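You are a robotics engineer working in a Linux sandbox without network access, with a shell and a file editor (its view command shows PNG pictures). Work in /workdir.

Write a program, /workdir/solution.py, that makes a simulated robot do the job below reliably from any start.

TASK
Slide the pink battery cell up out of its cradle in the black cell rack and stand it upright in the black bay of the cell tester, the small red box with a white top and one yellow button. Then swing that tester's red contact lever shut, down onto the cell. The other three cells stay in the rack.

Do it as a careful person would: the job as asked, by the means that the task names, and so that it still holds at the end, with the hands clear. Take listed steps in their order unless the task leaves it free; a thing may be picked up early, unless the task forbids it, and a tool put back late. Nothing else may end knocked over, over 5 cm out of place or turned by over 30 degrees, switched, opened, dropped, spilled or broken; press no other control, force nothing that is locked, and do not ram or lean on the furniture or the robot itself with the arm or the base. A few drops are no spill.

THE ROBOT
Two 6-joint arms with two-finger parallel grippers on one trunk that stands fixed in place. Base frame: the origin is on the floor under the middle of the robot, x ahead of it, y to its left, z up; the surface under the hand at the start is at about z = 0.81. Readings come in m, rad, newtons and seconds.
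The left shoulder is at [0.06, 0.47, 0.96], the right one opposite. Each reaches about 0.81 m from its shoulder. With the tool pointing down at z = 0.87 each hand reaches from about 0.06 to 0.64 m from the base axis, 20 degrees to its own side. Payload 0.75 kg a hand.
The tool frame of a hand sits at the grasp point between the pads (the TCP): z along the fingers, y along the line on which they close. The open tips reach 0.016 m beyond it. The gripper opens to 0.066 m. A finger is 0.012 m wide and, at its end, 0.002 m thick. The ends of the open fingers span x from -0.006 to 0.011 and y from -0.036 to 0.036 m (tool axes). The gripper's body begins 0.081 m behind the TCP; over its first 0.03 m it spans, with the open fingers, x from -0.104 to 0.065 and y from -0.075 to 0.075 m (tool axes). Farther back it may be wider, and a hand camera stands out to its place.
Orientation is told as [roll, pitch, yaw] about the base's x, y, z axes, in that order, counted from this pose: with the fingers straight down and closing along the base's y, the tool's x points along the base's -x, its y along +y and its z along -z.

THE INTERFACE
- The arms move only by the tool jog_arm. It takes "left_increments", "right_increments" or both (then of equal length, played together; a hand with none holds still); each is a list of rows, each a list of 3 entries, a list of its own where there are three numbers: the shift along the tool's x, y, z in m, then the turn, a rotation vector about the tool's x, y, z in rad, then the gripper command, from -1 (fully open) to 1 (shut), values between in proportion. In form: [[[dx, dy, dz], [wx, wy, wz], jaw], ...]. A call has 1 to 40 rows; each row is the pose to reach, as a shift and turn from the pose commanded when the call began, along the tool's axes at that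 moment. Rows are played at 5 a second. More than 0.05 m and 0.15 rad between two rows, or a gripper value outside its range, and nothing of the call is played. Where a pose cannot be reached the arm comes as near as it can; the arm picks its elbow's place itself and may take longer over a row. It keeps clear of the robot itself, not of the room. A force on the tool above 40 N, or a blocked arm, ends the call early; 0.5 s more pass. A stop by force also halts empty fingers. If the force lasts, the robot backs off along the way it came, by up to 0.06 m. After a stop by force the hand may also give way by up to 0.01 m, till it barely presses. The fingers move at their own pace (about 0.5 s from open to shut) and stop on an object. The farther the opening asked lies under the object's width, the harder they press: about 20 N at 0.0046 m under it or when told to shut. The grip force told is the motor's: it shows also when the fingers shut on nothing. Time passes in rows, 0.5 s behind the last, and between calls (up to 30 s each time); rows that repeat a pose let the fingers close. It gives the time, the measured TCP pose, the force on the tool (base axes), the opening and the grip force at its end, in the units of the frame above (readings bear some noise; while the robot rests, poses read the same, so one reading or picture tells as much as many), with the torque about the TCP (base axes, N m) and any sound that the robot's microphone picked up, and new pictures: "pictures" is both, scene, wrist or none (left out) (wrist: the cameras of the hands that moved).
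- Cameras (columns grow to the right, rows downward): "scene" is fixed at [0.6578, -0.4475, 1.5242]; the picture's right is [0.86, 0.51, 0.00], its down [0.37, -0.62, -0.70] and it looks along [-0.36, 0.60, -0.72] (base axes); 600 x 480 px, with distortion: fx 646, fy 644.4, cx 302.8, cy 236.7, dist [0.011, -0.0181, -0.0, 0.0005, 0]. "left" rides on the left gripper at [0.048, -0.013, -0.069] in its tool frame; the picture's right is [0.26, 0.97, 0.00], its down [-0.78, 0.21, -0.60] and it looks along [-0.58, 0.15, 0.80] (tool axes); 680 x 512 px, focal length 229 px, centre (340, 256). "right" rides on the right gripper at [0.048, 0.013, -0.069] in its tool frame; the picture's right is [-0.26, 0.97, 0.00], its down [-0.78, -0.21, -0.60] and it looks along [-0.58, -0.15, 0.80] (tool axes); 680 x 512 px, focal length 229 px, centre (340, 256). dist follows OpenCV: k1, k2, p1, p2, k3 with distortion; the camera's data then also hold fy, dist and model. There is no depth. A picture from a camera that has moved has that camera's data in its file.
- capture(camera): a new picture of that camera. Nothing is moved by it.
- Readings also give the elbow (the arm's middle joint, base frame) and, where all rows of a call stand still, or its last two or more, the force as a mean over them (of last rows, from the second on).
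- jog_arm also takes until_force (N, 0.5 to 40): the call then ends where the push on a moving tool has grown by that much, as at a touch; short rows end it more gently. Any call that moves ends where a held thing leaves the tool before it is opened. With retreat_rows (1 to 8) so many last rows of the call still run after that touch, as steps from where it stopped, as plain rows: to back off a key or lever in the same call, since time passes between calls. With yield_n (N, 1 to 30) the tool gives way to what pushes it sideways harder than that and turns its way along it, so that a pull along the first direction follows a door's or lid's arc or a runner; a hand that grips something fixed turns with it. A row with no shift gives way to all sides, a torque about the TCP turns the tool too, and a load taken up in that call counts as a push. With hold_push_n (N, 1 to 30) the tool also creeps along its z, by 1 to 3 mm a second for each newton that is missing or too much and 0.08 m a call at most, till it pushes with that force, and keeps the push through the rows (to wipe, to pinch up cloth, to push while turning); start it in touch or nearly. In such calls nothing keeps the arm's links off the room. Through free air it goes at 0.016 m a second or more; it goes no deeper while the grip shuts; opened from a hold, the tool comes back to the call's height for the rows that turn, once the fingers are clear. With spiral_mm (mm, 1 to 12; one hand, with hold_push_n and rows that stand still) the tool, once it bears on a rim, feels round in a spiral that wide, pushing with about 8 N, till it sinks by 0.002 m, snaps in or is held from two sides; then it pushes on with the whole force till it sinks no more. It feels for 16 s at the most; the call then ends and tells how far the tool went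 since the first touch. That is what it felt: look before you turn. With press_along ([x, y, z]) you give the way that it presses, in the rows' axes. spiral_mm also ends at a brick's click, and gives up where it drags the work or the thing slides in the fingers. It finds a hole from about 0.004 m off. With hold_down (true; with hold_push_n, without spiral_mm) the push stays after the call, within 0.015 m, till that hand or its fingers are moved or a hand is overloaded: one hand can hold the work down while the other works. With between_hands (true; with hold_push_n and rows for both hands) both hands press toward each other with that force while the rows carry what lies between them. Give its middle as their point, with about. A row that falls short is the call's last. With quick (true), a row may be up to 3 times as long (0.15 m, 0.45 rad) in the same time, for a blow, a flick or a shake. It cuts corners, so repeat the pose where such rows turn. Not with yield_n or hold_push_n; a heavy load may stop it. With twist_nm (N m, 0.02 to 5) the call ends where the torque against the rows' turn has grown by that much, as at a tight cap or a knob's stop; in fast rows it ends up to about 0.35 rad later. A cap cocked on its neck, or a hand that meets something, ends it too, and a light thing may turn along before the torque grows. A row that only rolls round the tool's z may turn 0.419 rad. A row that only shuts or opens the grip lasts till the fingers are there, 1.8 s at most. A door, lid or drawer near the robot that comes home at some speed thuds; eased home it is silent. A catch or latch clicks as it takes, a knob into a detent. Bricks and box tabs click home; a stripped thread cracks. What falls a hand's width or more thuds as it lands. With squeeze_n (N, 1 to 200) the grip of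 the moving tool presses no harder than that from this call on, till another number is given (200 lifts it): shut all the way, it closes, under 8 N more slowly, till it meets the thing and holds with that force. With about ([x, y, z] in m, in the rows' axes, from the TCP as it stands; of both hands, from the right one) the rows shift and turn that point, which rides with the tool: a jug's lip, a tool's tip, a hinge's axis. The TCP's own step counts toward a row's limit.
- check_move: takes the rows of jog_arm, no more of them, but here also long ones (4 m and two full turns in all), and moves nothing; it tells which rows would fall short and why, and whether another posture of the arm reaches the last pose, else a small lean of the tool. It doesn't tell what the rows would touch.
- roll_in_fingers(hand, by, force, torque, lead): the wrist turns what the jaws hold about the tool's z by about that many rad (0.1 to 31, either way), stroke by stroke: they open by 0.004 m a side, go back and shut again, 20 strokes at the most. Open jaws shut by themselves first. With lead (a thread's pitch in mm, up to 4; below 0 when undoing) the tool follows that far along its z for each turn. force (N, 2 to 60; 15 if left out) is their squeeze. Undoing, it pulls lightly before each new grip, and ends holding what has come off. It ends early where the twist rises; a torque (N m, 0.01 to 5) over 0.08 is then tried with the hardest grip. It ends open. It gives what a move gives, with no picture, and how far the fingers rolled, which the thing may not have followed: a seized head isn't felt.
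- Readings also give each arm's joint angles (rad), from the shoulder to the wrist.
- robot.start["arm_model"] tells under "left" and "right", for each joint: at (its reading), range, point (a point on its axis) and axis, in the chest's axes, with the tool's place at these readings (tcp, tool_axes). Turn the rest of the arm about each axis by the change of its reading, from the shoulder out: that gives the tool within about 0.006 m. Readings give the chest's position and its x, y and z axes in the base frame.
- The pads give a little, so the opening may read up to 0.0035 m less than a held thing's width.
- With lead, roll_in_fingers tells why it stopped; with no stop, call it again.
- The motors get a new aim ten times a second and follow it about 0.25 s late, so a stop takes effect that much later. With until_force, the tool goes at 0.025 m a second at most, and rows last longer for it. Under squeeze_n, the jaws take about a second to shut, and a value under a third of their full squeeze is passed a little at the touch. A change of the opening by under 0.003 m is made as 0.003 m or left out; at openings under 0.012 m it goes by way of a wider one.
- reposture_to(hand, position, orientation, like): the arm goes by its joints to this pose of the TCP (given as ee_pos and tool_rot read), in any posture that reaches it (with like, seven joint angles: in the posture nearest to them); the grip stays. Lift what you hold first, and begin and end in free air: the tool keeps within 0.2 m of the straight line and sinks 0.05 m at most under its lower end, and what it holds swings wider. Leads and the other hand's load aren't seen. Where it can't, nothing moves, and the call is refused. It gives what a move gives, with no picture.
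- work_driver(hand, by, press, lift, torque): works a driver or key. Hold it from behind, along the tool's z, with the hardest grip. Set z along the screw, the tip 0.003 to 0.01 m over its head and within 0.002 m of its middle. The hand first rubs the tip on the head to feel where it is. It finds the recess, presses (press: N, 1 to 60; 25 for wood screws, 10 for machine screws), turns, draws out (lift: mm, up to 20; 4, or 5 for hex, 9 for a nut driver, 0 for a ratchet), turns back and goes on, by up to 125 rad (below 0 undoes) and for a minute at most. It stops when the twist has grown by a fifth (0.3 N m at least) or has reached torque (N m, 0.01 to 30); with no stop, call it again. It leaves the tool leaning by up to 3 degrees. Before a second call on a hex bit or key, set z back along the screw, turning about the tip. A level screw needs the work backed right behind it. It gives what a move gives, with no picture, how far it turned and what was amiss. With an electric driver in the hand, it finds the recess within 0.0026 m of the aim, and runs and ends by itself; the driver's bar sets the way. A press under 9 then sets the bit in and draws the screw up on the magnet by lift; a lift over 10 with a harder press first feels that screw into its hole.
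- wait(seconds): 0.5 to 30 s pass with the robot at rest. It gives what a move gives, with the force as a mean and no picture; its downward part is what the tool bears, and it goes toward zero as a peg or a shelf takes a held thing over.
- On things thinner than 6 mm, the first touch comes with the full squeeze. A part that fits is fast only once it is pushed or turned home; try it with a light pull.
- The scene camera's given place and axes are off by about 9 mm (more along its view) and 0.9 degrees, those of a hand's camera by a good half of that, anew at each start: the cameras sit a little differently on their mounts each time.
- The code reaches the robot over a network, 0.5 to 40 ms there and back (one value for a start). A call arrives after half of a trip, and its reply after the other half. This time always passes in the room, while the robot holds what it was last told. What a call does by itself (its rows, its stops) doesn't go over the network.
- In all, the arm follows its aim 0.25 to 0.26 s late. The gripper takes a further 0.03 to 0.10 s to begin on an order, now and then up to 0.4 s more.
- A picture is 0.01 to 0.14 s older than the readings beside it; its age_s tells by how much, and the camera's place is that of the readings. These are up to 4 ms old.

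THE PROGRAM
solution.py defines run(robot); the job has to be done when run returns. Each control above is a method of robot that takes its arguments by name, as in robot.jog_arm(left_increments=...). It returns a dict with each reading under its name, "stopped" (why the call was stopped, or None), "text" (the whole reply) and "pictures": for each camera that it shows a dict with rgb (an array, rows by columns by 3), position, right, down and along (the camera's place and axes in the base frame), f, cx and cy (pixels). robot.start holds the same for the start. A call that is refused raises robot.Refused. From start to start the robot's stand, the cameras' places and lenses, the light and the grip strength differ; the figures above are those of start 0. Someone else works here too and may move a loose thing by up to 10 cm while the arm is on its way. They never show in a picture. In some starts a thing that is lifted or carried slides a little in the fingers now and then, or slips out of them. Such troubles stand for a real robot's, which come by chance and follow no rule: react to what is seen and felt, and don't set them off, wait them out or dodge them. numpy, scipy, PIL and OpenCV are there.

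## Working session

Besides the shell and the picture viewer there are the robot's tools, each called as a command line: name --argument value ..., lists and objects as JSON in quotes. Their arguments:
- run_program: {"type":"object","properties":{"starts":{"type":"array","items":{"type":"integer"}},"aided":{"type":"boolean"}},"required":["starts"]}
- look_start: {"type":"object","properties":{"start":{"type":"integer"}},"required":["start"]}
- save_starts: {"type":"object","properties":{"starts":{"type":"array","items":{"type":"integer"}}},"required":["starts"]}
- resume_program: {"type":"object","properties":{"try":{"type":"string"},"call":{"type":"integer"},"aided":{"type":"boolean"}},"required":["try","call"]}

Start 0 reads:
time: 0.0
left_ee_pos: [0.28, 0.0775, 1.09]
left_tool_rot: [0.011, 0.005, 0.0]
left_force: [-1.2, -0.6, 0.6]
left_torque: [0.05, -0.01, 0.0]
left_opening: 0.066
left_gripper_force: 0.1
left_joint angles: [1.061, 0.356, 0.0, 0.981, 0.0, 1.817, 1.059]
left_elbow: [0.1381, 0.3299, 1.22]
right_ee_pos: [0.3524, -0.2252, 1.0517]
right_tool_rot: [-0.005, 0.011, 0.002]
right_force: [0.0, -0.4, -1.0]
right_torque: [0.01, -0.01, -0.02]
right_opening: 0.066
right_gripper_force: 0.1
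right_joint angles: [0.695, 0.08, 0.0, 1.499, 0.003, 1.573, 0.693]
right_elbow: [0.124, -0.416, 1.2539]
chest position: [-0.0, 0.0001, 0.9597]
chest axes: [[1.0, 0.0, 0.0], [0.0, 1.0, 0.0], [0.0, 0.0, 1.0]]
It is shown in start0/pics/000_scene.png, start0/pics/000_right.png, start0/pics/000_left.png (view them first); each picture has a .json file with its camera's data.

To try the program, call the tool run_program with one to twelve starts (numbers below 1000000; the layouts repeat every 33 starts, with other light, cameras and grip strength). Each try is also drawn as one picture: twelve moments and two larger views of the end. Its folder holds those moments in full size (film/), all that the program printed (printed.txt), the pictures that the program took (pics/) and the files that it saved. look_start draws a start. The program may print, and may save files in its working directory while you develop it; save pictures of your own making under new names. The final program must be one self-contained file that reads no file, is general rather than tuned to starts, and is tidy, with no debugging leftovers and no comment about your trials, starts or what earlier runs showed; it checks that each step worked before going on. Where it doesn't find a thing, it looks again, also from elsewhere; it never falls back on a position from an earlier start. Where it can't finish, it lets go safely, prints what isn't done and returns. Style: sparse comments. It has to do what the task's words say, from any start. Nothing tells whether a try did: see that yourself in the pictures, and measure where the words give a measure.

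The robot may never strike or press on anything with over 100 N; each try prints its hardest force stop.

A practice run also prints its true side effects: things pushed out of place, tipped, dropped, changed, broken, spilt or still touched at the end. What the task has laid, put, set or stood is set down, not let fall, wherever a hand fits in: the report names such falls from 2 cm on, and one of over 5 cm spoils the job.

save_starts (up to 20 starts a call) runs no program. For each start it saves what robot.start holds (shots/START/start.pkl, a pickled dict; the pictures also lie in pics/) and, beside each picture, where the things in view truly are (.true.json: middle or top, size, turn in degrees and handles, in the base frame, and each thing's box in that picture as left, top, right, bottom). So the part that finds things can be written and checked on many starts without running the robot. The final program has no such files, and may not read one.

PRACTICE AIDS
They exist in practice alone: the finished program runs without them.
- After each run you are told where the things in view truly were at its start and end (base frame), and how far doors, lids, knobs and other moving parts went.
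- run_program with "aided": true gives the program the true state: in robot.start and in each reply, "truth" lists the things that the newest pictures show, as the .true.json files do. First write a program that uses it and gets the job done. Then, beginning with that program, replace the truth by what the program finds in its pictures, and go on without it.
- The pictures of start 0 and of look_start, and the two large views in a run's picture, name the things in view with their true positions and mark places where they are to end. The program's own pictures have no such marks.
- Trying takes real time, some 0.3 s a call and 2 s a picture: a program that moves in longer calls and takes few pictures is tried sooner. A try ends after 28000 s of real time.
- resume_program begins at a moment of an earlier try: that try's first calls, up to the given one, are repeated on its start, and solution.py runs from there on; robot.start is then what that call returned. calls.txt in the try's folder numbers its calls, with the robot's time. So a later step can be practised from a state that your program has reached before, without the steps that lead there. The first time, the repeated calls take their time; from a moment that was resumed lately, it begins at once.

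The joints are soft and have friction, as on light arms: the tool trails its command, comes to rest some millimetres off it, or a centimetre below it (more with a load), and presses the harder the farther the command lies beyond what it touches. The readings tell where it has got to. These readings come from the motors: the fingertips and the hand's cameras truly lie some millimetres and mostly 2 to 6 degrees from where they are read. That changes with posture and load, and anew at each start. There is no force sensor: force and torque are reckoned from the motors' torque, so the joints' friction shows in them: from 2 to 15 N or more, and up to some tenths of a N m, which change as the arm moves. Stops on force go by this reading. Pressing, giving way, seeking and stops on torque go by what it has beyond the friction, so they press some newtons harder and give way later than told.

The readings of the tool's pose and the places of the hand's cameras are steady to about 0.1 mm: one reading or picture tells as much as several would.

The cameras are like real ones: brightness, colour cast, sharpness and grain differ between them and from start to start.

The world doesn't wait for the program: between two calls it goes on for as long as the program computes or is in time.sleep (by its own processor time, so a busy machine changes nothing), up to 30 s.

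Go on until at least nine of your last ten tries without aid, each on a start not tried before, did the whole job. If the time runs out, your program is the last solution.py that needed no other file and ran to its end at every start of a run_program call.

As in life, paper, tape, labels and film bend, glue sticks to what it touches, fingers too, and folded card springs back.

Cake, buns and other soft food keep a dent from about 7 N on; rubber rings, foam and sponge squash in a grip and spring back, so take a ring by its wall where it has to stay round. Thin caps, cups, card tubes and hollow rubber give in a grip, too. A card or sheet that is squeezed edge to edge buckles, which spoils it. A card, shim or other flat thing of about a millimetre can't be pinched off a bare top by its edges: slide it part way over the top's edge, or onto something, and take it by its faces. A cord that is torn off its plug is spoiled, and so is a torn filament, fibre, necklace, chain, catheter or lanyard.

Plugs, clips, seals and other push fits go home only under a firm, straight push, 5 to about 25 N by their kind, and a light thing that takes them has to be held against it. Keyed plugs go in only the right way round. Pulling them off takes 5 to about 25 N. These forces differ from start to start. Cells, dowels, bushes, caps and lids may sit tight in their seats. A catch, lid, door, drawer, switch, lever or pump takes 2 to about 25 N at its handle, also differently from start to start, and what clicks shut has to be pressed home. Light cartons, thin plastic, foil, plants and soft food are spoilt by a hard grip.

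```bash
cd /workdir; ls -laR . | head -50; for f in start0/pics/*.json; do echo $f; cat $f; echo; done; nproc; python3 -V
```

```text
.:
total 16
drwxr-xr-x  4 agent agent 4096 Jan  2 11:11 .
drwxr-xr-x 22 root  root  4096 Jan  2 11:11 ..
drwxr-xr-x  2 agent agent 4096 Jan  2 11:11 pics
drwxr-xr-x  3 agent agent 4096 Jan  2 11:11 start0

./pics:
total 8
drwxr-xr-x 2 agent agent 4096 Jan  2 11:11 .
drwxr-xr-x 4 agent agent 4096 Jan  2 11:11 ..

./start0:
total 12
drwxr-xr-x 3 agent agent 4096 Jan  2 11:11 .
drwxr-xr-x 4 agent agent 4096 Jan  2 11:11 ..
drwxr-xr-x 2 agent agent 4096 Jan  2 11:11 pics

./start0/pics:
total 1316
drwxr-xr-x 2 agent agent   4096 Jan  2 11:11 .
drwxr-xr-x 3 agent agent   4096 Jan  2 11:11 ..
-rw-r--r-- 1 agent agent    195 Jan  1  1970 000_left.json
-rw-r--r-- 1 agent agent 430476 Jan  1  1970 000_left.png
-rw-r--r-- 1 agent agent    200 Jan  1  1970 000_right.json
-rw-r--r-- 1 agent agent 485128 Jan  1  1970 000_right.png
-rw-r--r-- 1 agent agent    271 Jan  1  1970 000_scene.json
-rw-r--r-- 1 agent agent 404809 Jan  1  1970 000_scene.png
start0/pics/000_left.json
{"position": [0.2324, 0.0653, 1.16], "right": [-0.2571, 0.9663, 0.0106], "down": [0.7793, 0.2009, 0.5936], "along": [0.5715, 0.1609, -0.8047], "f": 228.8, "cx": 340.0, "cy": 256.0, "age_s": 0.04}
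start0/pics/000_right.json
{"position": [0.305, -0.2114, 1.1201], "right": [0.2536, 0.9673, -0.0082], "down": [0.7829, -0.2002, 0.5891], "along": [0.5681, -0.1558, -0.8081], "f": 228.8, "cx": 340.0, "cy": 256.0, "age_s": 0.021}
start0/pics/000_scene.json
{"position": [0.6578, -0.4475, 1.5242], "right": [0.8597, 0.5108, 0.0], "down": [0.3667, -0.6171, -0.6962], "along": [-0.3556, 0.5985, -0.7179], "f": 646.0, "cx": 302.8, "cy": 236.7, "fy": 644.4, "dist": [0.011, -0.0181, -0.0, 0.0005, 0], "model": "radial", "age_s": 0.1}
2
Python 3.13.15
```

View /workdir/start0/pics/000_scene.png

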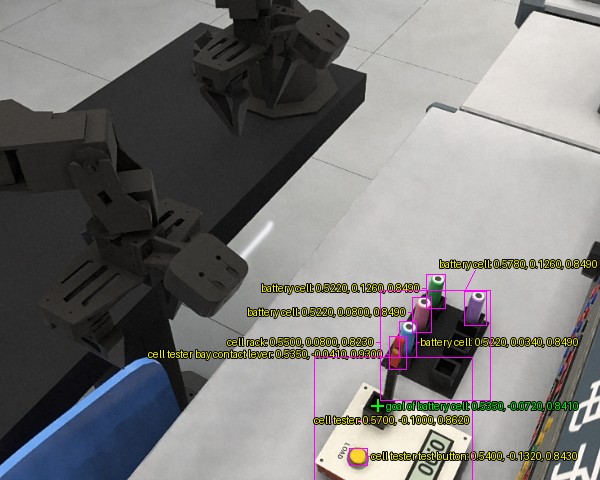

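View /workdir/start0/pics/000_right.png

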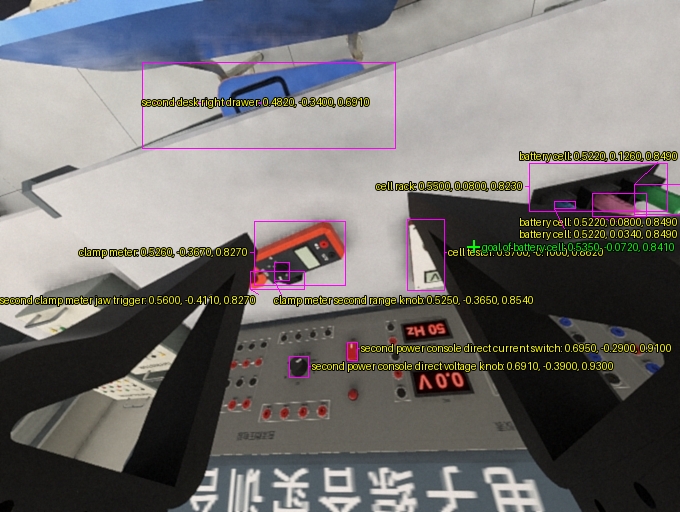

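View /workdir/start0/pics/000_left.png

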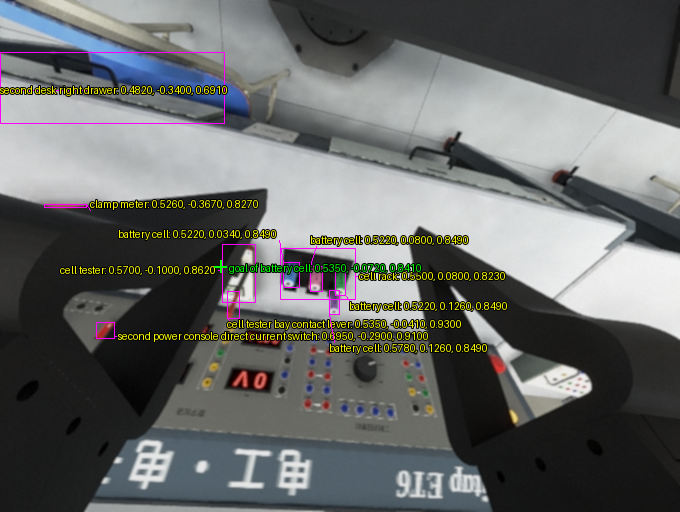

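save_starts --starts '[0,1,2,3,4,5,6,7,8,9,10,11,12,13,14,15,16,17,18,19]'

```text
shots/0: start.pkl, pics/000_scene.true.json, pics/000_right.true.json, pics/000_left.true.json
shots/1: start.pkl, pics/000_scene.true.json, pics/000_right.true.json, pics/000_left.true.json
shots/2: start.pkl, pics/000_scene.true.json, pics/000_right.true.json, pics/000_left.true.json
shots/3: start.pkl, pics/000_scene.true.json, pics/000_right.true.json, pics/000_left.true.json
shots/4: start.pkl, pics/000_scene.true.json, pics/000_right.true.json, pics/000_left.true.json
shots/5: start.pkl, pics/000_scene.true.json, pics/000_right.true.json, pics/000_left.true.json
shots/6: start.pkl, pics/000_scene.true.json, pics/000_right.true.json, pics/000_left.true.json
shots/7: start.pkl, pics/000_scene.true.json, pics/000_right.true.json, pics/000_left.true.json
shots/8: start.pkl, pics/000_scene.true.json, pics/000_right.true.json, pics/000_left.true.json
shots/9: start.pkl, pics/000_scene.true.json, pics/000_right.true.json, pics/000_left.true.json
shots/10: start.pkl, pics/000_scene.true.json, pics/000_right.true.json, pics/000_left.true.json
shots/11: start.pkl, pics/000_scene.true.json, pics/000_right.true.json, pics/000_left.true.json
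shots/12: start.pkl, pics/000_scene.true.json, pics/000_right.true.json, pics/000_left.true.json
shots/13: start.pkl, pics/000_scene.true.json, pics/000_right.true.json, pics/000_left.true.json
shots/14: start.pkl, pics/000_scene.true.json, pics/000_right.true.json, pics/000_left.true.json
shots/15: start.pkl, pics/000_scene.true.json, pics/000_right.true.json, pics/000_left.true.json
shots/16: start.pkl, pics/000_scene.true.json, pics/000_right.true.json, pics/000_left.true.json
shots/17: start.pkl, pics/000_scene.true.json, pics/000_right.true.json, pics/000_left.true.json
shots/18: start.pkl, pics/000_scene.true.json, pics/000_right.true.json, pics/000_left.true.json
shots/19: start.pkl, pics/000_scene.true.json, pics/000_right.true.json, pics/000_left.true.json
```

```bash
cd /workdir; ls -R shots/0; cat shots/0/pics/000_scene.true.json; echo; cat shots/0/pics/000_left.true.json; echo; python3 -c "
import pickle
s=pickle.load(open('shots/0/start.pkl','rb'))
for k,v in s.items():
    if k=='pictures':
        for c,p in v.items():
            print(c,{a:(b if a!='rgb' else b.shape) for a,b in p.items()})
    else: print(k,repr(v))
"
```

```text
shots/0:
pics
start.pkl

shots/0/pics:
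000_left.json
000_left.png
000_left.true.json
000_right.json
000_right.png
000_right.true.json
000_scene.json
000_scene.png
000_scene.true.json
{"time_s": 0.0, "things": [{"name": "battery cell", "centre": [0.522, 0.08, 0.849], "size": [0.018, 0.018, 0.064], "yaw": -90.0, "tilt": 0, "foot_top_z": [0.817, 0.881], "box": [412, 297, 431, 332]}, {"name": "cell tester bay", "top": [0.535, -0.072, 0.841], "size": [0.02, 0.02], "yaw": -90.0}, {"name": "cell tester bay contact lever", "centre": [0.535, -0.041, 0.93], "handles": [[0.535, -0.039, 0.946]], "moves": "turns", "axis": [-1.0, 0.0, 0.0], "pivot": [0.535, -0.044, 0.909], "now": 95.0, "shut_open": [0.0, 95.0], "box": [389, 336, 406, 369]}, {"name": "cell tester test button", "centre": [0.54, -0.132, 0.843], "handles": [[0.54, -0.132, 0.848]], "moves": "slides", "axis": [0.0, 0.0, -1.0], "now": -0.0, "shut_open": [0.0, 0.003], "box": [349, 448, 367, 465]}, {"name": "clamp meter second range knob", "centre": [0.525, -0.365, 0.854], "handles": [[0.525, -0.365, 0.858]], "moves": "turns", "axis": [0.0, 0.0, -1.0], "pivot": [0.525, -0.365, 0.844], "now": 0.0, "shut_open": [0.0, 150.0]}, {"name": "clamp meter", "centre": [0.526, -0.367, 0.827], "size": [0.066, 0.206, 0.034], "yaw": -168.0, "tilt": 0, "foot_top_z": [0.81, 0.844]}, {"name": "cell tester", "centre": [0.57, -0.1, 0.862], "size": [0.12, 0.14, 0.104], "yaw": -90.0, "tilt": 0, "foot_top_z": [0.81, 0.914], "box": [314, 357, 472, 481]}, {"name": "battery cell", "centre": [0.522, 0.034, 0.849], "size": [0.018, 0.018, 0.064], "yaw": -90.0, "tilt": 0, "foot_top_z": [0.817, 0.881], "box": [399, 321, 416, 357]}, {"name": "battery cell", "centre": [0.522, 0.126, 0.849], "size": [0.018, 0.018, 0.064], "yaw": -90.0, "tilt": 0, "foot_top_z": [0.817, 0.881], "box": [426, 274, 445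, 308]}, {"name": "second clamp meter jaw trigger", "centre": [0.56, -0.411, 0.827], "handles": [[0.576, -0.365, 0.827]], "moves": "turns", "axis": [0.0, 0.0, 1.0], "pivot": [0.546, -0.406, 0.827], "now": -0.0, "shut_open": [0.0, 28.0]}, {"name": "second power console direct current switch", "centre": [0.695, -0.29, 0.91], "handles": [[0.691, -0.29, 0.9]], "moves": "turns", "axis": [0.0, -1.0, 0.0], "pivot": [0.697, -0.29, 0.91], "now": -7.0, "shut_open": [-7.0, 7.0]}, {"name": "cell rack", "centre": [0.55, 0.08, 0.823], "size": [0.14, 0.1, 0.027], "yaw": -90.0, "tilt": 0, "foot_top_z": [0.81, 0.837], "box": [380, 290, 490, 400]}, {"name": "battery cell", "centre": [0.578, 0.126, 0.849], "size": [0.018, 0.018, 0.064], "yaw": -90.0, "tilt": 0, "foot_top_z": [0.817, 0.881], "box": [464, 291, 486, 325]}, {"name": "second power console direct voltage knob", "centre": [0.691, -0.39, 0.93], "handles": [[0.687, -0.39, 0.93]], "moves": "turns", "axis": [1.0, 0.0, 0.0], "pivot": [0.701, -0.39, 0.93], "now": 0.0, "shut_open": [0.0, 240.0]}, {"name": "second desk right drawer", "centre": [0.482, -0.34, 0.691], "handles": [[0.298, -0.34, 0.698]], "moves": "slides", "axis": [-1.0, 0.0, 0.0], "now": 0.0, "shut_open": [0.0, 0.32]}]}
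{"time_s": 0.0, "things": [{"name": "battery cell", "centre": [0.522, 0.08, 0.849], "size": [0.018, 0.018, 0.064], "yaw": -90.0, "tilt": 0, "foot_top_z": [0.817, 0.881], "box": [310, 266, 322, 291]}, {"name": "cell tester bay", "top": [0.535, -0.072, 0.841], "size": [0.02, 0.02], "yaw": -90.0}, {"name": "cell tester bay contact lever", "centre": [0.535, -0.041, 0.93], "handles": [[0.535, -0.039, 0.946]], "moves": "turns", "axis": [-1.0, 0.0, 0.0], "pivot": [0.535, -0.044, 0.909], "now": 95.0, "shut_open": [0.0, 95.0], "box": [227, 291, 239, 318]}, {"name": "cell tester test button", "centre": [0.54, -0.132, 0.843], "handles": [[0.54, -0.132, 0.848]], "moves": "slides", "axis": [0.0, 0.0, -1.0], "now": -0.0, "shut_open": [0.0, 0.003]}, {"name": "clamp meter second range knob", "centre": [0.525, -0.365, 0.854], "handles": [[0.525, -0.365, 0.858]], "moves": "turns", "axis": [0.0, 0.0, -1.0], "pivot": [0.525, -0.365, 0.844], "now": 0.0, "shut_open": [0.0, 150.0]}, {"name": "clamp meter", "centre": [0.526, -0.367, 0.827], "size": [0.066, 0.206, 0.034], "yaw": -168.0, "tilt": 0, "foot_top_z": [0.81, 0.844], "box": [44, 204, 86, 207]}, {"name": "cell tester", "centre": [0.57, -0.1, 0.862], "size": [0.12, 0.14, 0.104], "yaw": -90.0, "tilt": 0, "foot_top_z": [0.81, 0.914], "box": [222, 244, 255, 302]}, {"name": "battery cell", "centre": [0.522, 0.034, 0.849], "size": [0.018, 0.018, 0.064], "yaw": -90.0, "tilt": 0, "foot_top_z": [0.817, 0.881], "box": [283, 262, 299, 287]}, {"name": "battery cell", "centre": [0.522, 0.126, 0.849], "size": [0.018, 0.018, 0.064], "yaw": -90.0, "tilt": 0, "foot_top_z": [0.817, 0.881], "box": [335, 270, 345, 295]}, {"name": "second clamp meter jaw trigger", "centre": [0.56, -0.411, 0.827], "handles": [[0.576, -0.365, 0.827]], "moves": "turns", "axis":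 [0.0, 0.0, 1.0], "pivot": [0.546, -0.406, 0.827], "now": -0.0, "shut_open": [0.0, 28.0]}, {"name": "second power console direct current switch", "centre": [0.695, -0.29, 0.91], "handles": [[0.691, -0.29, 0.9]], "moves": "turns", "axis": [0.0, -1.0, 0.0], "pivot": [0.697, -0.29, 0.91], "now": -7.0, "shut_open": [-7.0, 7.0], "box": [96, 322, 114, 338]}, {"name": "cell rack", "centre": [0.55, 0.08, 0.823], "size": [0.14, 0.1, 0.027], "yaw": -90.0, "tilt": 0, "foot_top_z": [0.81, 0.837], "box": [280, 248, 355, 299]}, {"name": "battery cell", "centre": [0.578, 0.126, 0.849], "size": [0.018, 0.018, 0.064], "yaw": -90.0, "tilt": 0, "foot_top_z": [0.817, 0.881], "box": [329, 290, 339, 314]}, {"name": "second power console direct voltage knob", "centre": [0.691, -0.39, 0.93], "handles": [[0.687, -0.39, 0.93]], "moves": "turns", "axis": [1.0, 0.0, 0.0], "pivot": [0.701, -0.39, 0.93], "now": 0.0, "shut_open": [0.0, 240.0]}, {"name": "second desk right drawer", "centre": [0.482, -0.34, 0.691], "handles": [[0.298, -0.34, 0.698]], "moves": "slides", "axis": [-1.0, 0.0, 0.0], "now": 0.0, "shut_open": [0.0, 0.32], "box": [0, 52, 224, 123]}]}
stopped None
text 'time: 0.0\nleft_ee_pos: [0.28, 0.0775, 1.09]\nleft_tool_rot: [0.011, 0.005, 0.0]\nleft_force: [-1.2, -0.6, 0.6]\nleft_torque: [0.05, -0.01, 0.0]\nleft_opening: 0.066\nleft_gripper_force: 0.1\nleft_joint angles: [1.061, 0.356, 0.0, 0.981, 0.0, 1.817, 1.059]\nleft_elbow: [0.1381, 0.3299, 1.22]\nright_ee_pos: [0.3524, -0.2252, 1.0517]\nright_tool_rot: [-0.005, 0.011, 0.002]\nright_force: [0.0, -0.4, -1.0]\nright_torque: [0.01, -0.01, -0.02]\nright_opening: 0.066\nright_gripper_force: 0.1\nright_joint angles: [0.695, 0.08, 0.0, 1.499, 0.003, 1.573, 0.693]\nright_elbow: [0.124, -0.416, 1.2539]\nchest position: [-0.0, 0.0001, 0.9597]\nchest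 axes: [[1.0, 0.0, 0.0], [0.0, 1.0, 0.0], [0.0, 0.0, 1.0]]'
time 0.0
left_ee_pos [0.28, 0.0775, 1.09]
left_tool_rot [0.011, 0.005, 0.0]
left_force [-1.2, -0.6, 0.6]
left_torque [0.05, -0.01, 0.0]
left_opening 0.066
left_gripper_force 0.1
left_joint angles [1.061, 0.356, 0.0, 0.981, 0.0, 1.817, 1.059]
left_elbow [0.1381, 0.3299, 1.22]
right_ee_pos [0.3524, -0.2252, 1.0517]
right_tool_rot [-0.005, 0.011, 0.002]
right_force [0.0, -0.4, -1.0]
right_torque [0.01, -0.01, -0.02]
right_opening 0.066
right_gripper_force 0.1
right_joint angles [0.695, 0.08, 0.0, 1.499, 0.003, 1.573, 0.693]
right_elbow [0.124, -0.416, 1.2539]
chest position [-0.0, 0.0001, 0.9597]
chest axes [[1.0, 0.0, 0.0], [0.0, 1.0, 0.0], [0.0, 0.0, 1.0]]
scene {'position': array([ 0.6578, -0.4475,  1.5242]), 'right': array([0.8597, 0.5108, 0.    ]), 'down': array([ 0.3667, -0.6171, -0.6962]), 'along': array([-0.3556,  0.5985, -0.7179]), 'f': 646.0, 'cx': 302.8, 'cy': 236.7, 'fy': 644.4, 'dist': array([ 0.011 , -0.0181, -0.    ,  0.0005,  0.    ]), 'model': 'radial', 'age_s': 0.1, 'rgb': (480, 600, 3)}
right {'position': array([ 0.305 , -0.2114,  1.1201]), 'right': array([ 0.2536,  0.9673, -0.0082]), 'down': array([ 0.7829, -0.2002,  0.5891]), 'along': array([ 0.5681, -0.1558, -0.8081]), 'f': 228.8, 'cx': 340.0, 'cy': 256.0, 'age_s': 0.021, 'rgb': (512, 680, 3)}
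left {'position': array([0.2324, 0.0653, 1.16  ]), 'right': array([-0.2571,  0.9663,  0.0106]), 'down': array([0.7793, 0.2009, 0.5936]), 'along': array([ 0.5715,  0.1609, -0.8047]), 'f': 228.8, 'cx': 340.0, 'cy': 256.0, 'age_s': 0.04, 'rgb': (512, 680, 3)}
arm_model {'left': {'at': [1.06064, 0.35587, 0.0, 0.9814, -0.00035, 1.81636, 1.05994], 'range': [[-3.05433, 3.05433], [-1.81514, 1.22173], [0.0, 0.0], [0.03491, 3.10669], [-3.05433, 3.05433], [-1.8326, 2.19911], [-3.05433, 3.05433]], 'point': [[0.06, 0.47, -0.0481], [0.06, 0.47, 0.0], [0.06, 0.47, 0.0], [0.1383, 0.3301, 0.2604], [0.2333, 0.1603, 0.3067], [0.2808, 0.0754, 0.3299], [0.2802, 0.0765, 0.2251]], 'axis': [[0.0, 0.0, -1.0], [0.8726, 0.4883, 0.0], [0.0, 0.0, 0.0], [0.8726, 0.4883, 0.0], [-0.4751, 0.849, -0.2314], [0.8726, 0.4884, 0.0003], [0.0056, -0.0108, 0.9999]], 'slides': [False, False, False, False, False, False, False], 'tcp': [0.2798, 0.0775, 0.1301], 'tool_axes': [[-1.0, -0.0002, 0.0048], [-0.0001, 0.9999, 0.0108], [-0.0048, 0.0108, -0.9999]]}, 'right': {'at': [0.69551, 0.08063, 0.0, 1.49976, 0.00314, 1.57202, 0.69307], 'range': [[-3.05433, 3.05433], [-1.81514, 1.22173], [0.0, 0.0], [0.03491, 3.10669], [-3.05433, 3.05433], [-1.8326, 2.19911], [-3.05433, 3.05433]], 'point': [[0.06, -0.47, -0.048], [0.06, -0.47, 0.0], [0.06, -0.47, 0.0], [0.1241, -0.4165, 0.2942], [0.2777, -0.2883, 0.2923], [0.3544, -0.2243, 0.2913], [0.3533, -0.2247, 0.1866]], 'axis': [[0.0, 0.0, 1.0], [-0.6408, 0.7677, 0.0], [0.0, 0.0, 0.0], [-0.6408, 0.7677, 0.0], [0.7677, 0.6407, -0.0097], [-0.6407, 0.7678, 0.0032], [-0.0104, -0.0045, -0.9999]], 'slides': [False, False, False, False, False, False, False], 'tcp': [0.3524, -0.2252, 0.0916], 'tool_axes': [[-1.0, -0.0016, 0.0096], [-0.0017, 1.0, -0.0045], [-0.0096, -0.0045, -0.9999]]}}
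```

save_starts --starts '[20,21,22,23,24,25,26,27,28,29,30,31,32]'

```text
shots/20: start.pkl, pics/000_scene.true.json, pics/000_right.true.json, pics/000_left.true.json
shots/21: start.pkl, pics/000_scene.true.json, pics/000_right.true.json, pics/000_left.true.json
shots/22: start.pkl, pics/000_scene.true.json, pics/000_right.true.json, pics/000_left.true.json
shots/23: start.pkl, pics/000_scene.true.json, pics/000_right.true.json, pics/000_left.true.json
shots/24: start.pkl, pics/000_scene.true.json, pics/000_right.true.json, pics/000_left.true.json
shots/25: start.pkl, pics/000_scene.true.json, pics/000_right.true.json, pics/000_left.true.json
shots/26: start.pkl, pics/000_scene.true.json, pics/000_right.true.json, pics/000_left.true.json
shots/27: start.pkl, pics/000_scene.true.json, pics/000_right.true.json, pics/000_left.true.json
shots/28: start.pkl, pics/000_scene.true.json, pics/000_right.true.json, pics/000_left.true.json
shots/29: start.pkl, pics/000_scene.true.json, pics/000_right.true.json, pics/000_left.true.json
shots/30: start.pkl, pics/000_scene.true.json, pics/000_right.true.json, pics/000_left.true.json
shots/31: start.pkl, pics/000_scene.true.json, pics/000_right.true.json, pics/000_left.true.json
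shots/32: start.pkl, pics/000_scene.true.json, pics/000_right.true.json, pics/000_left.true.json
```

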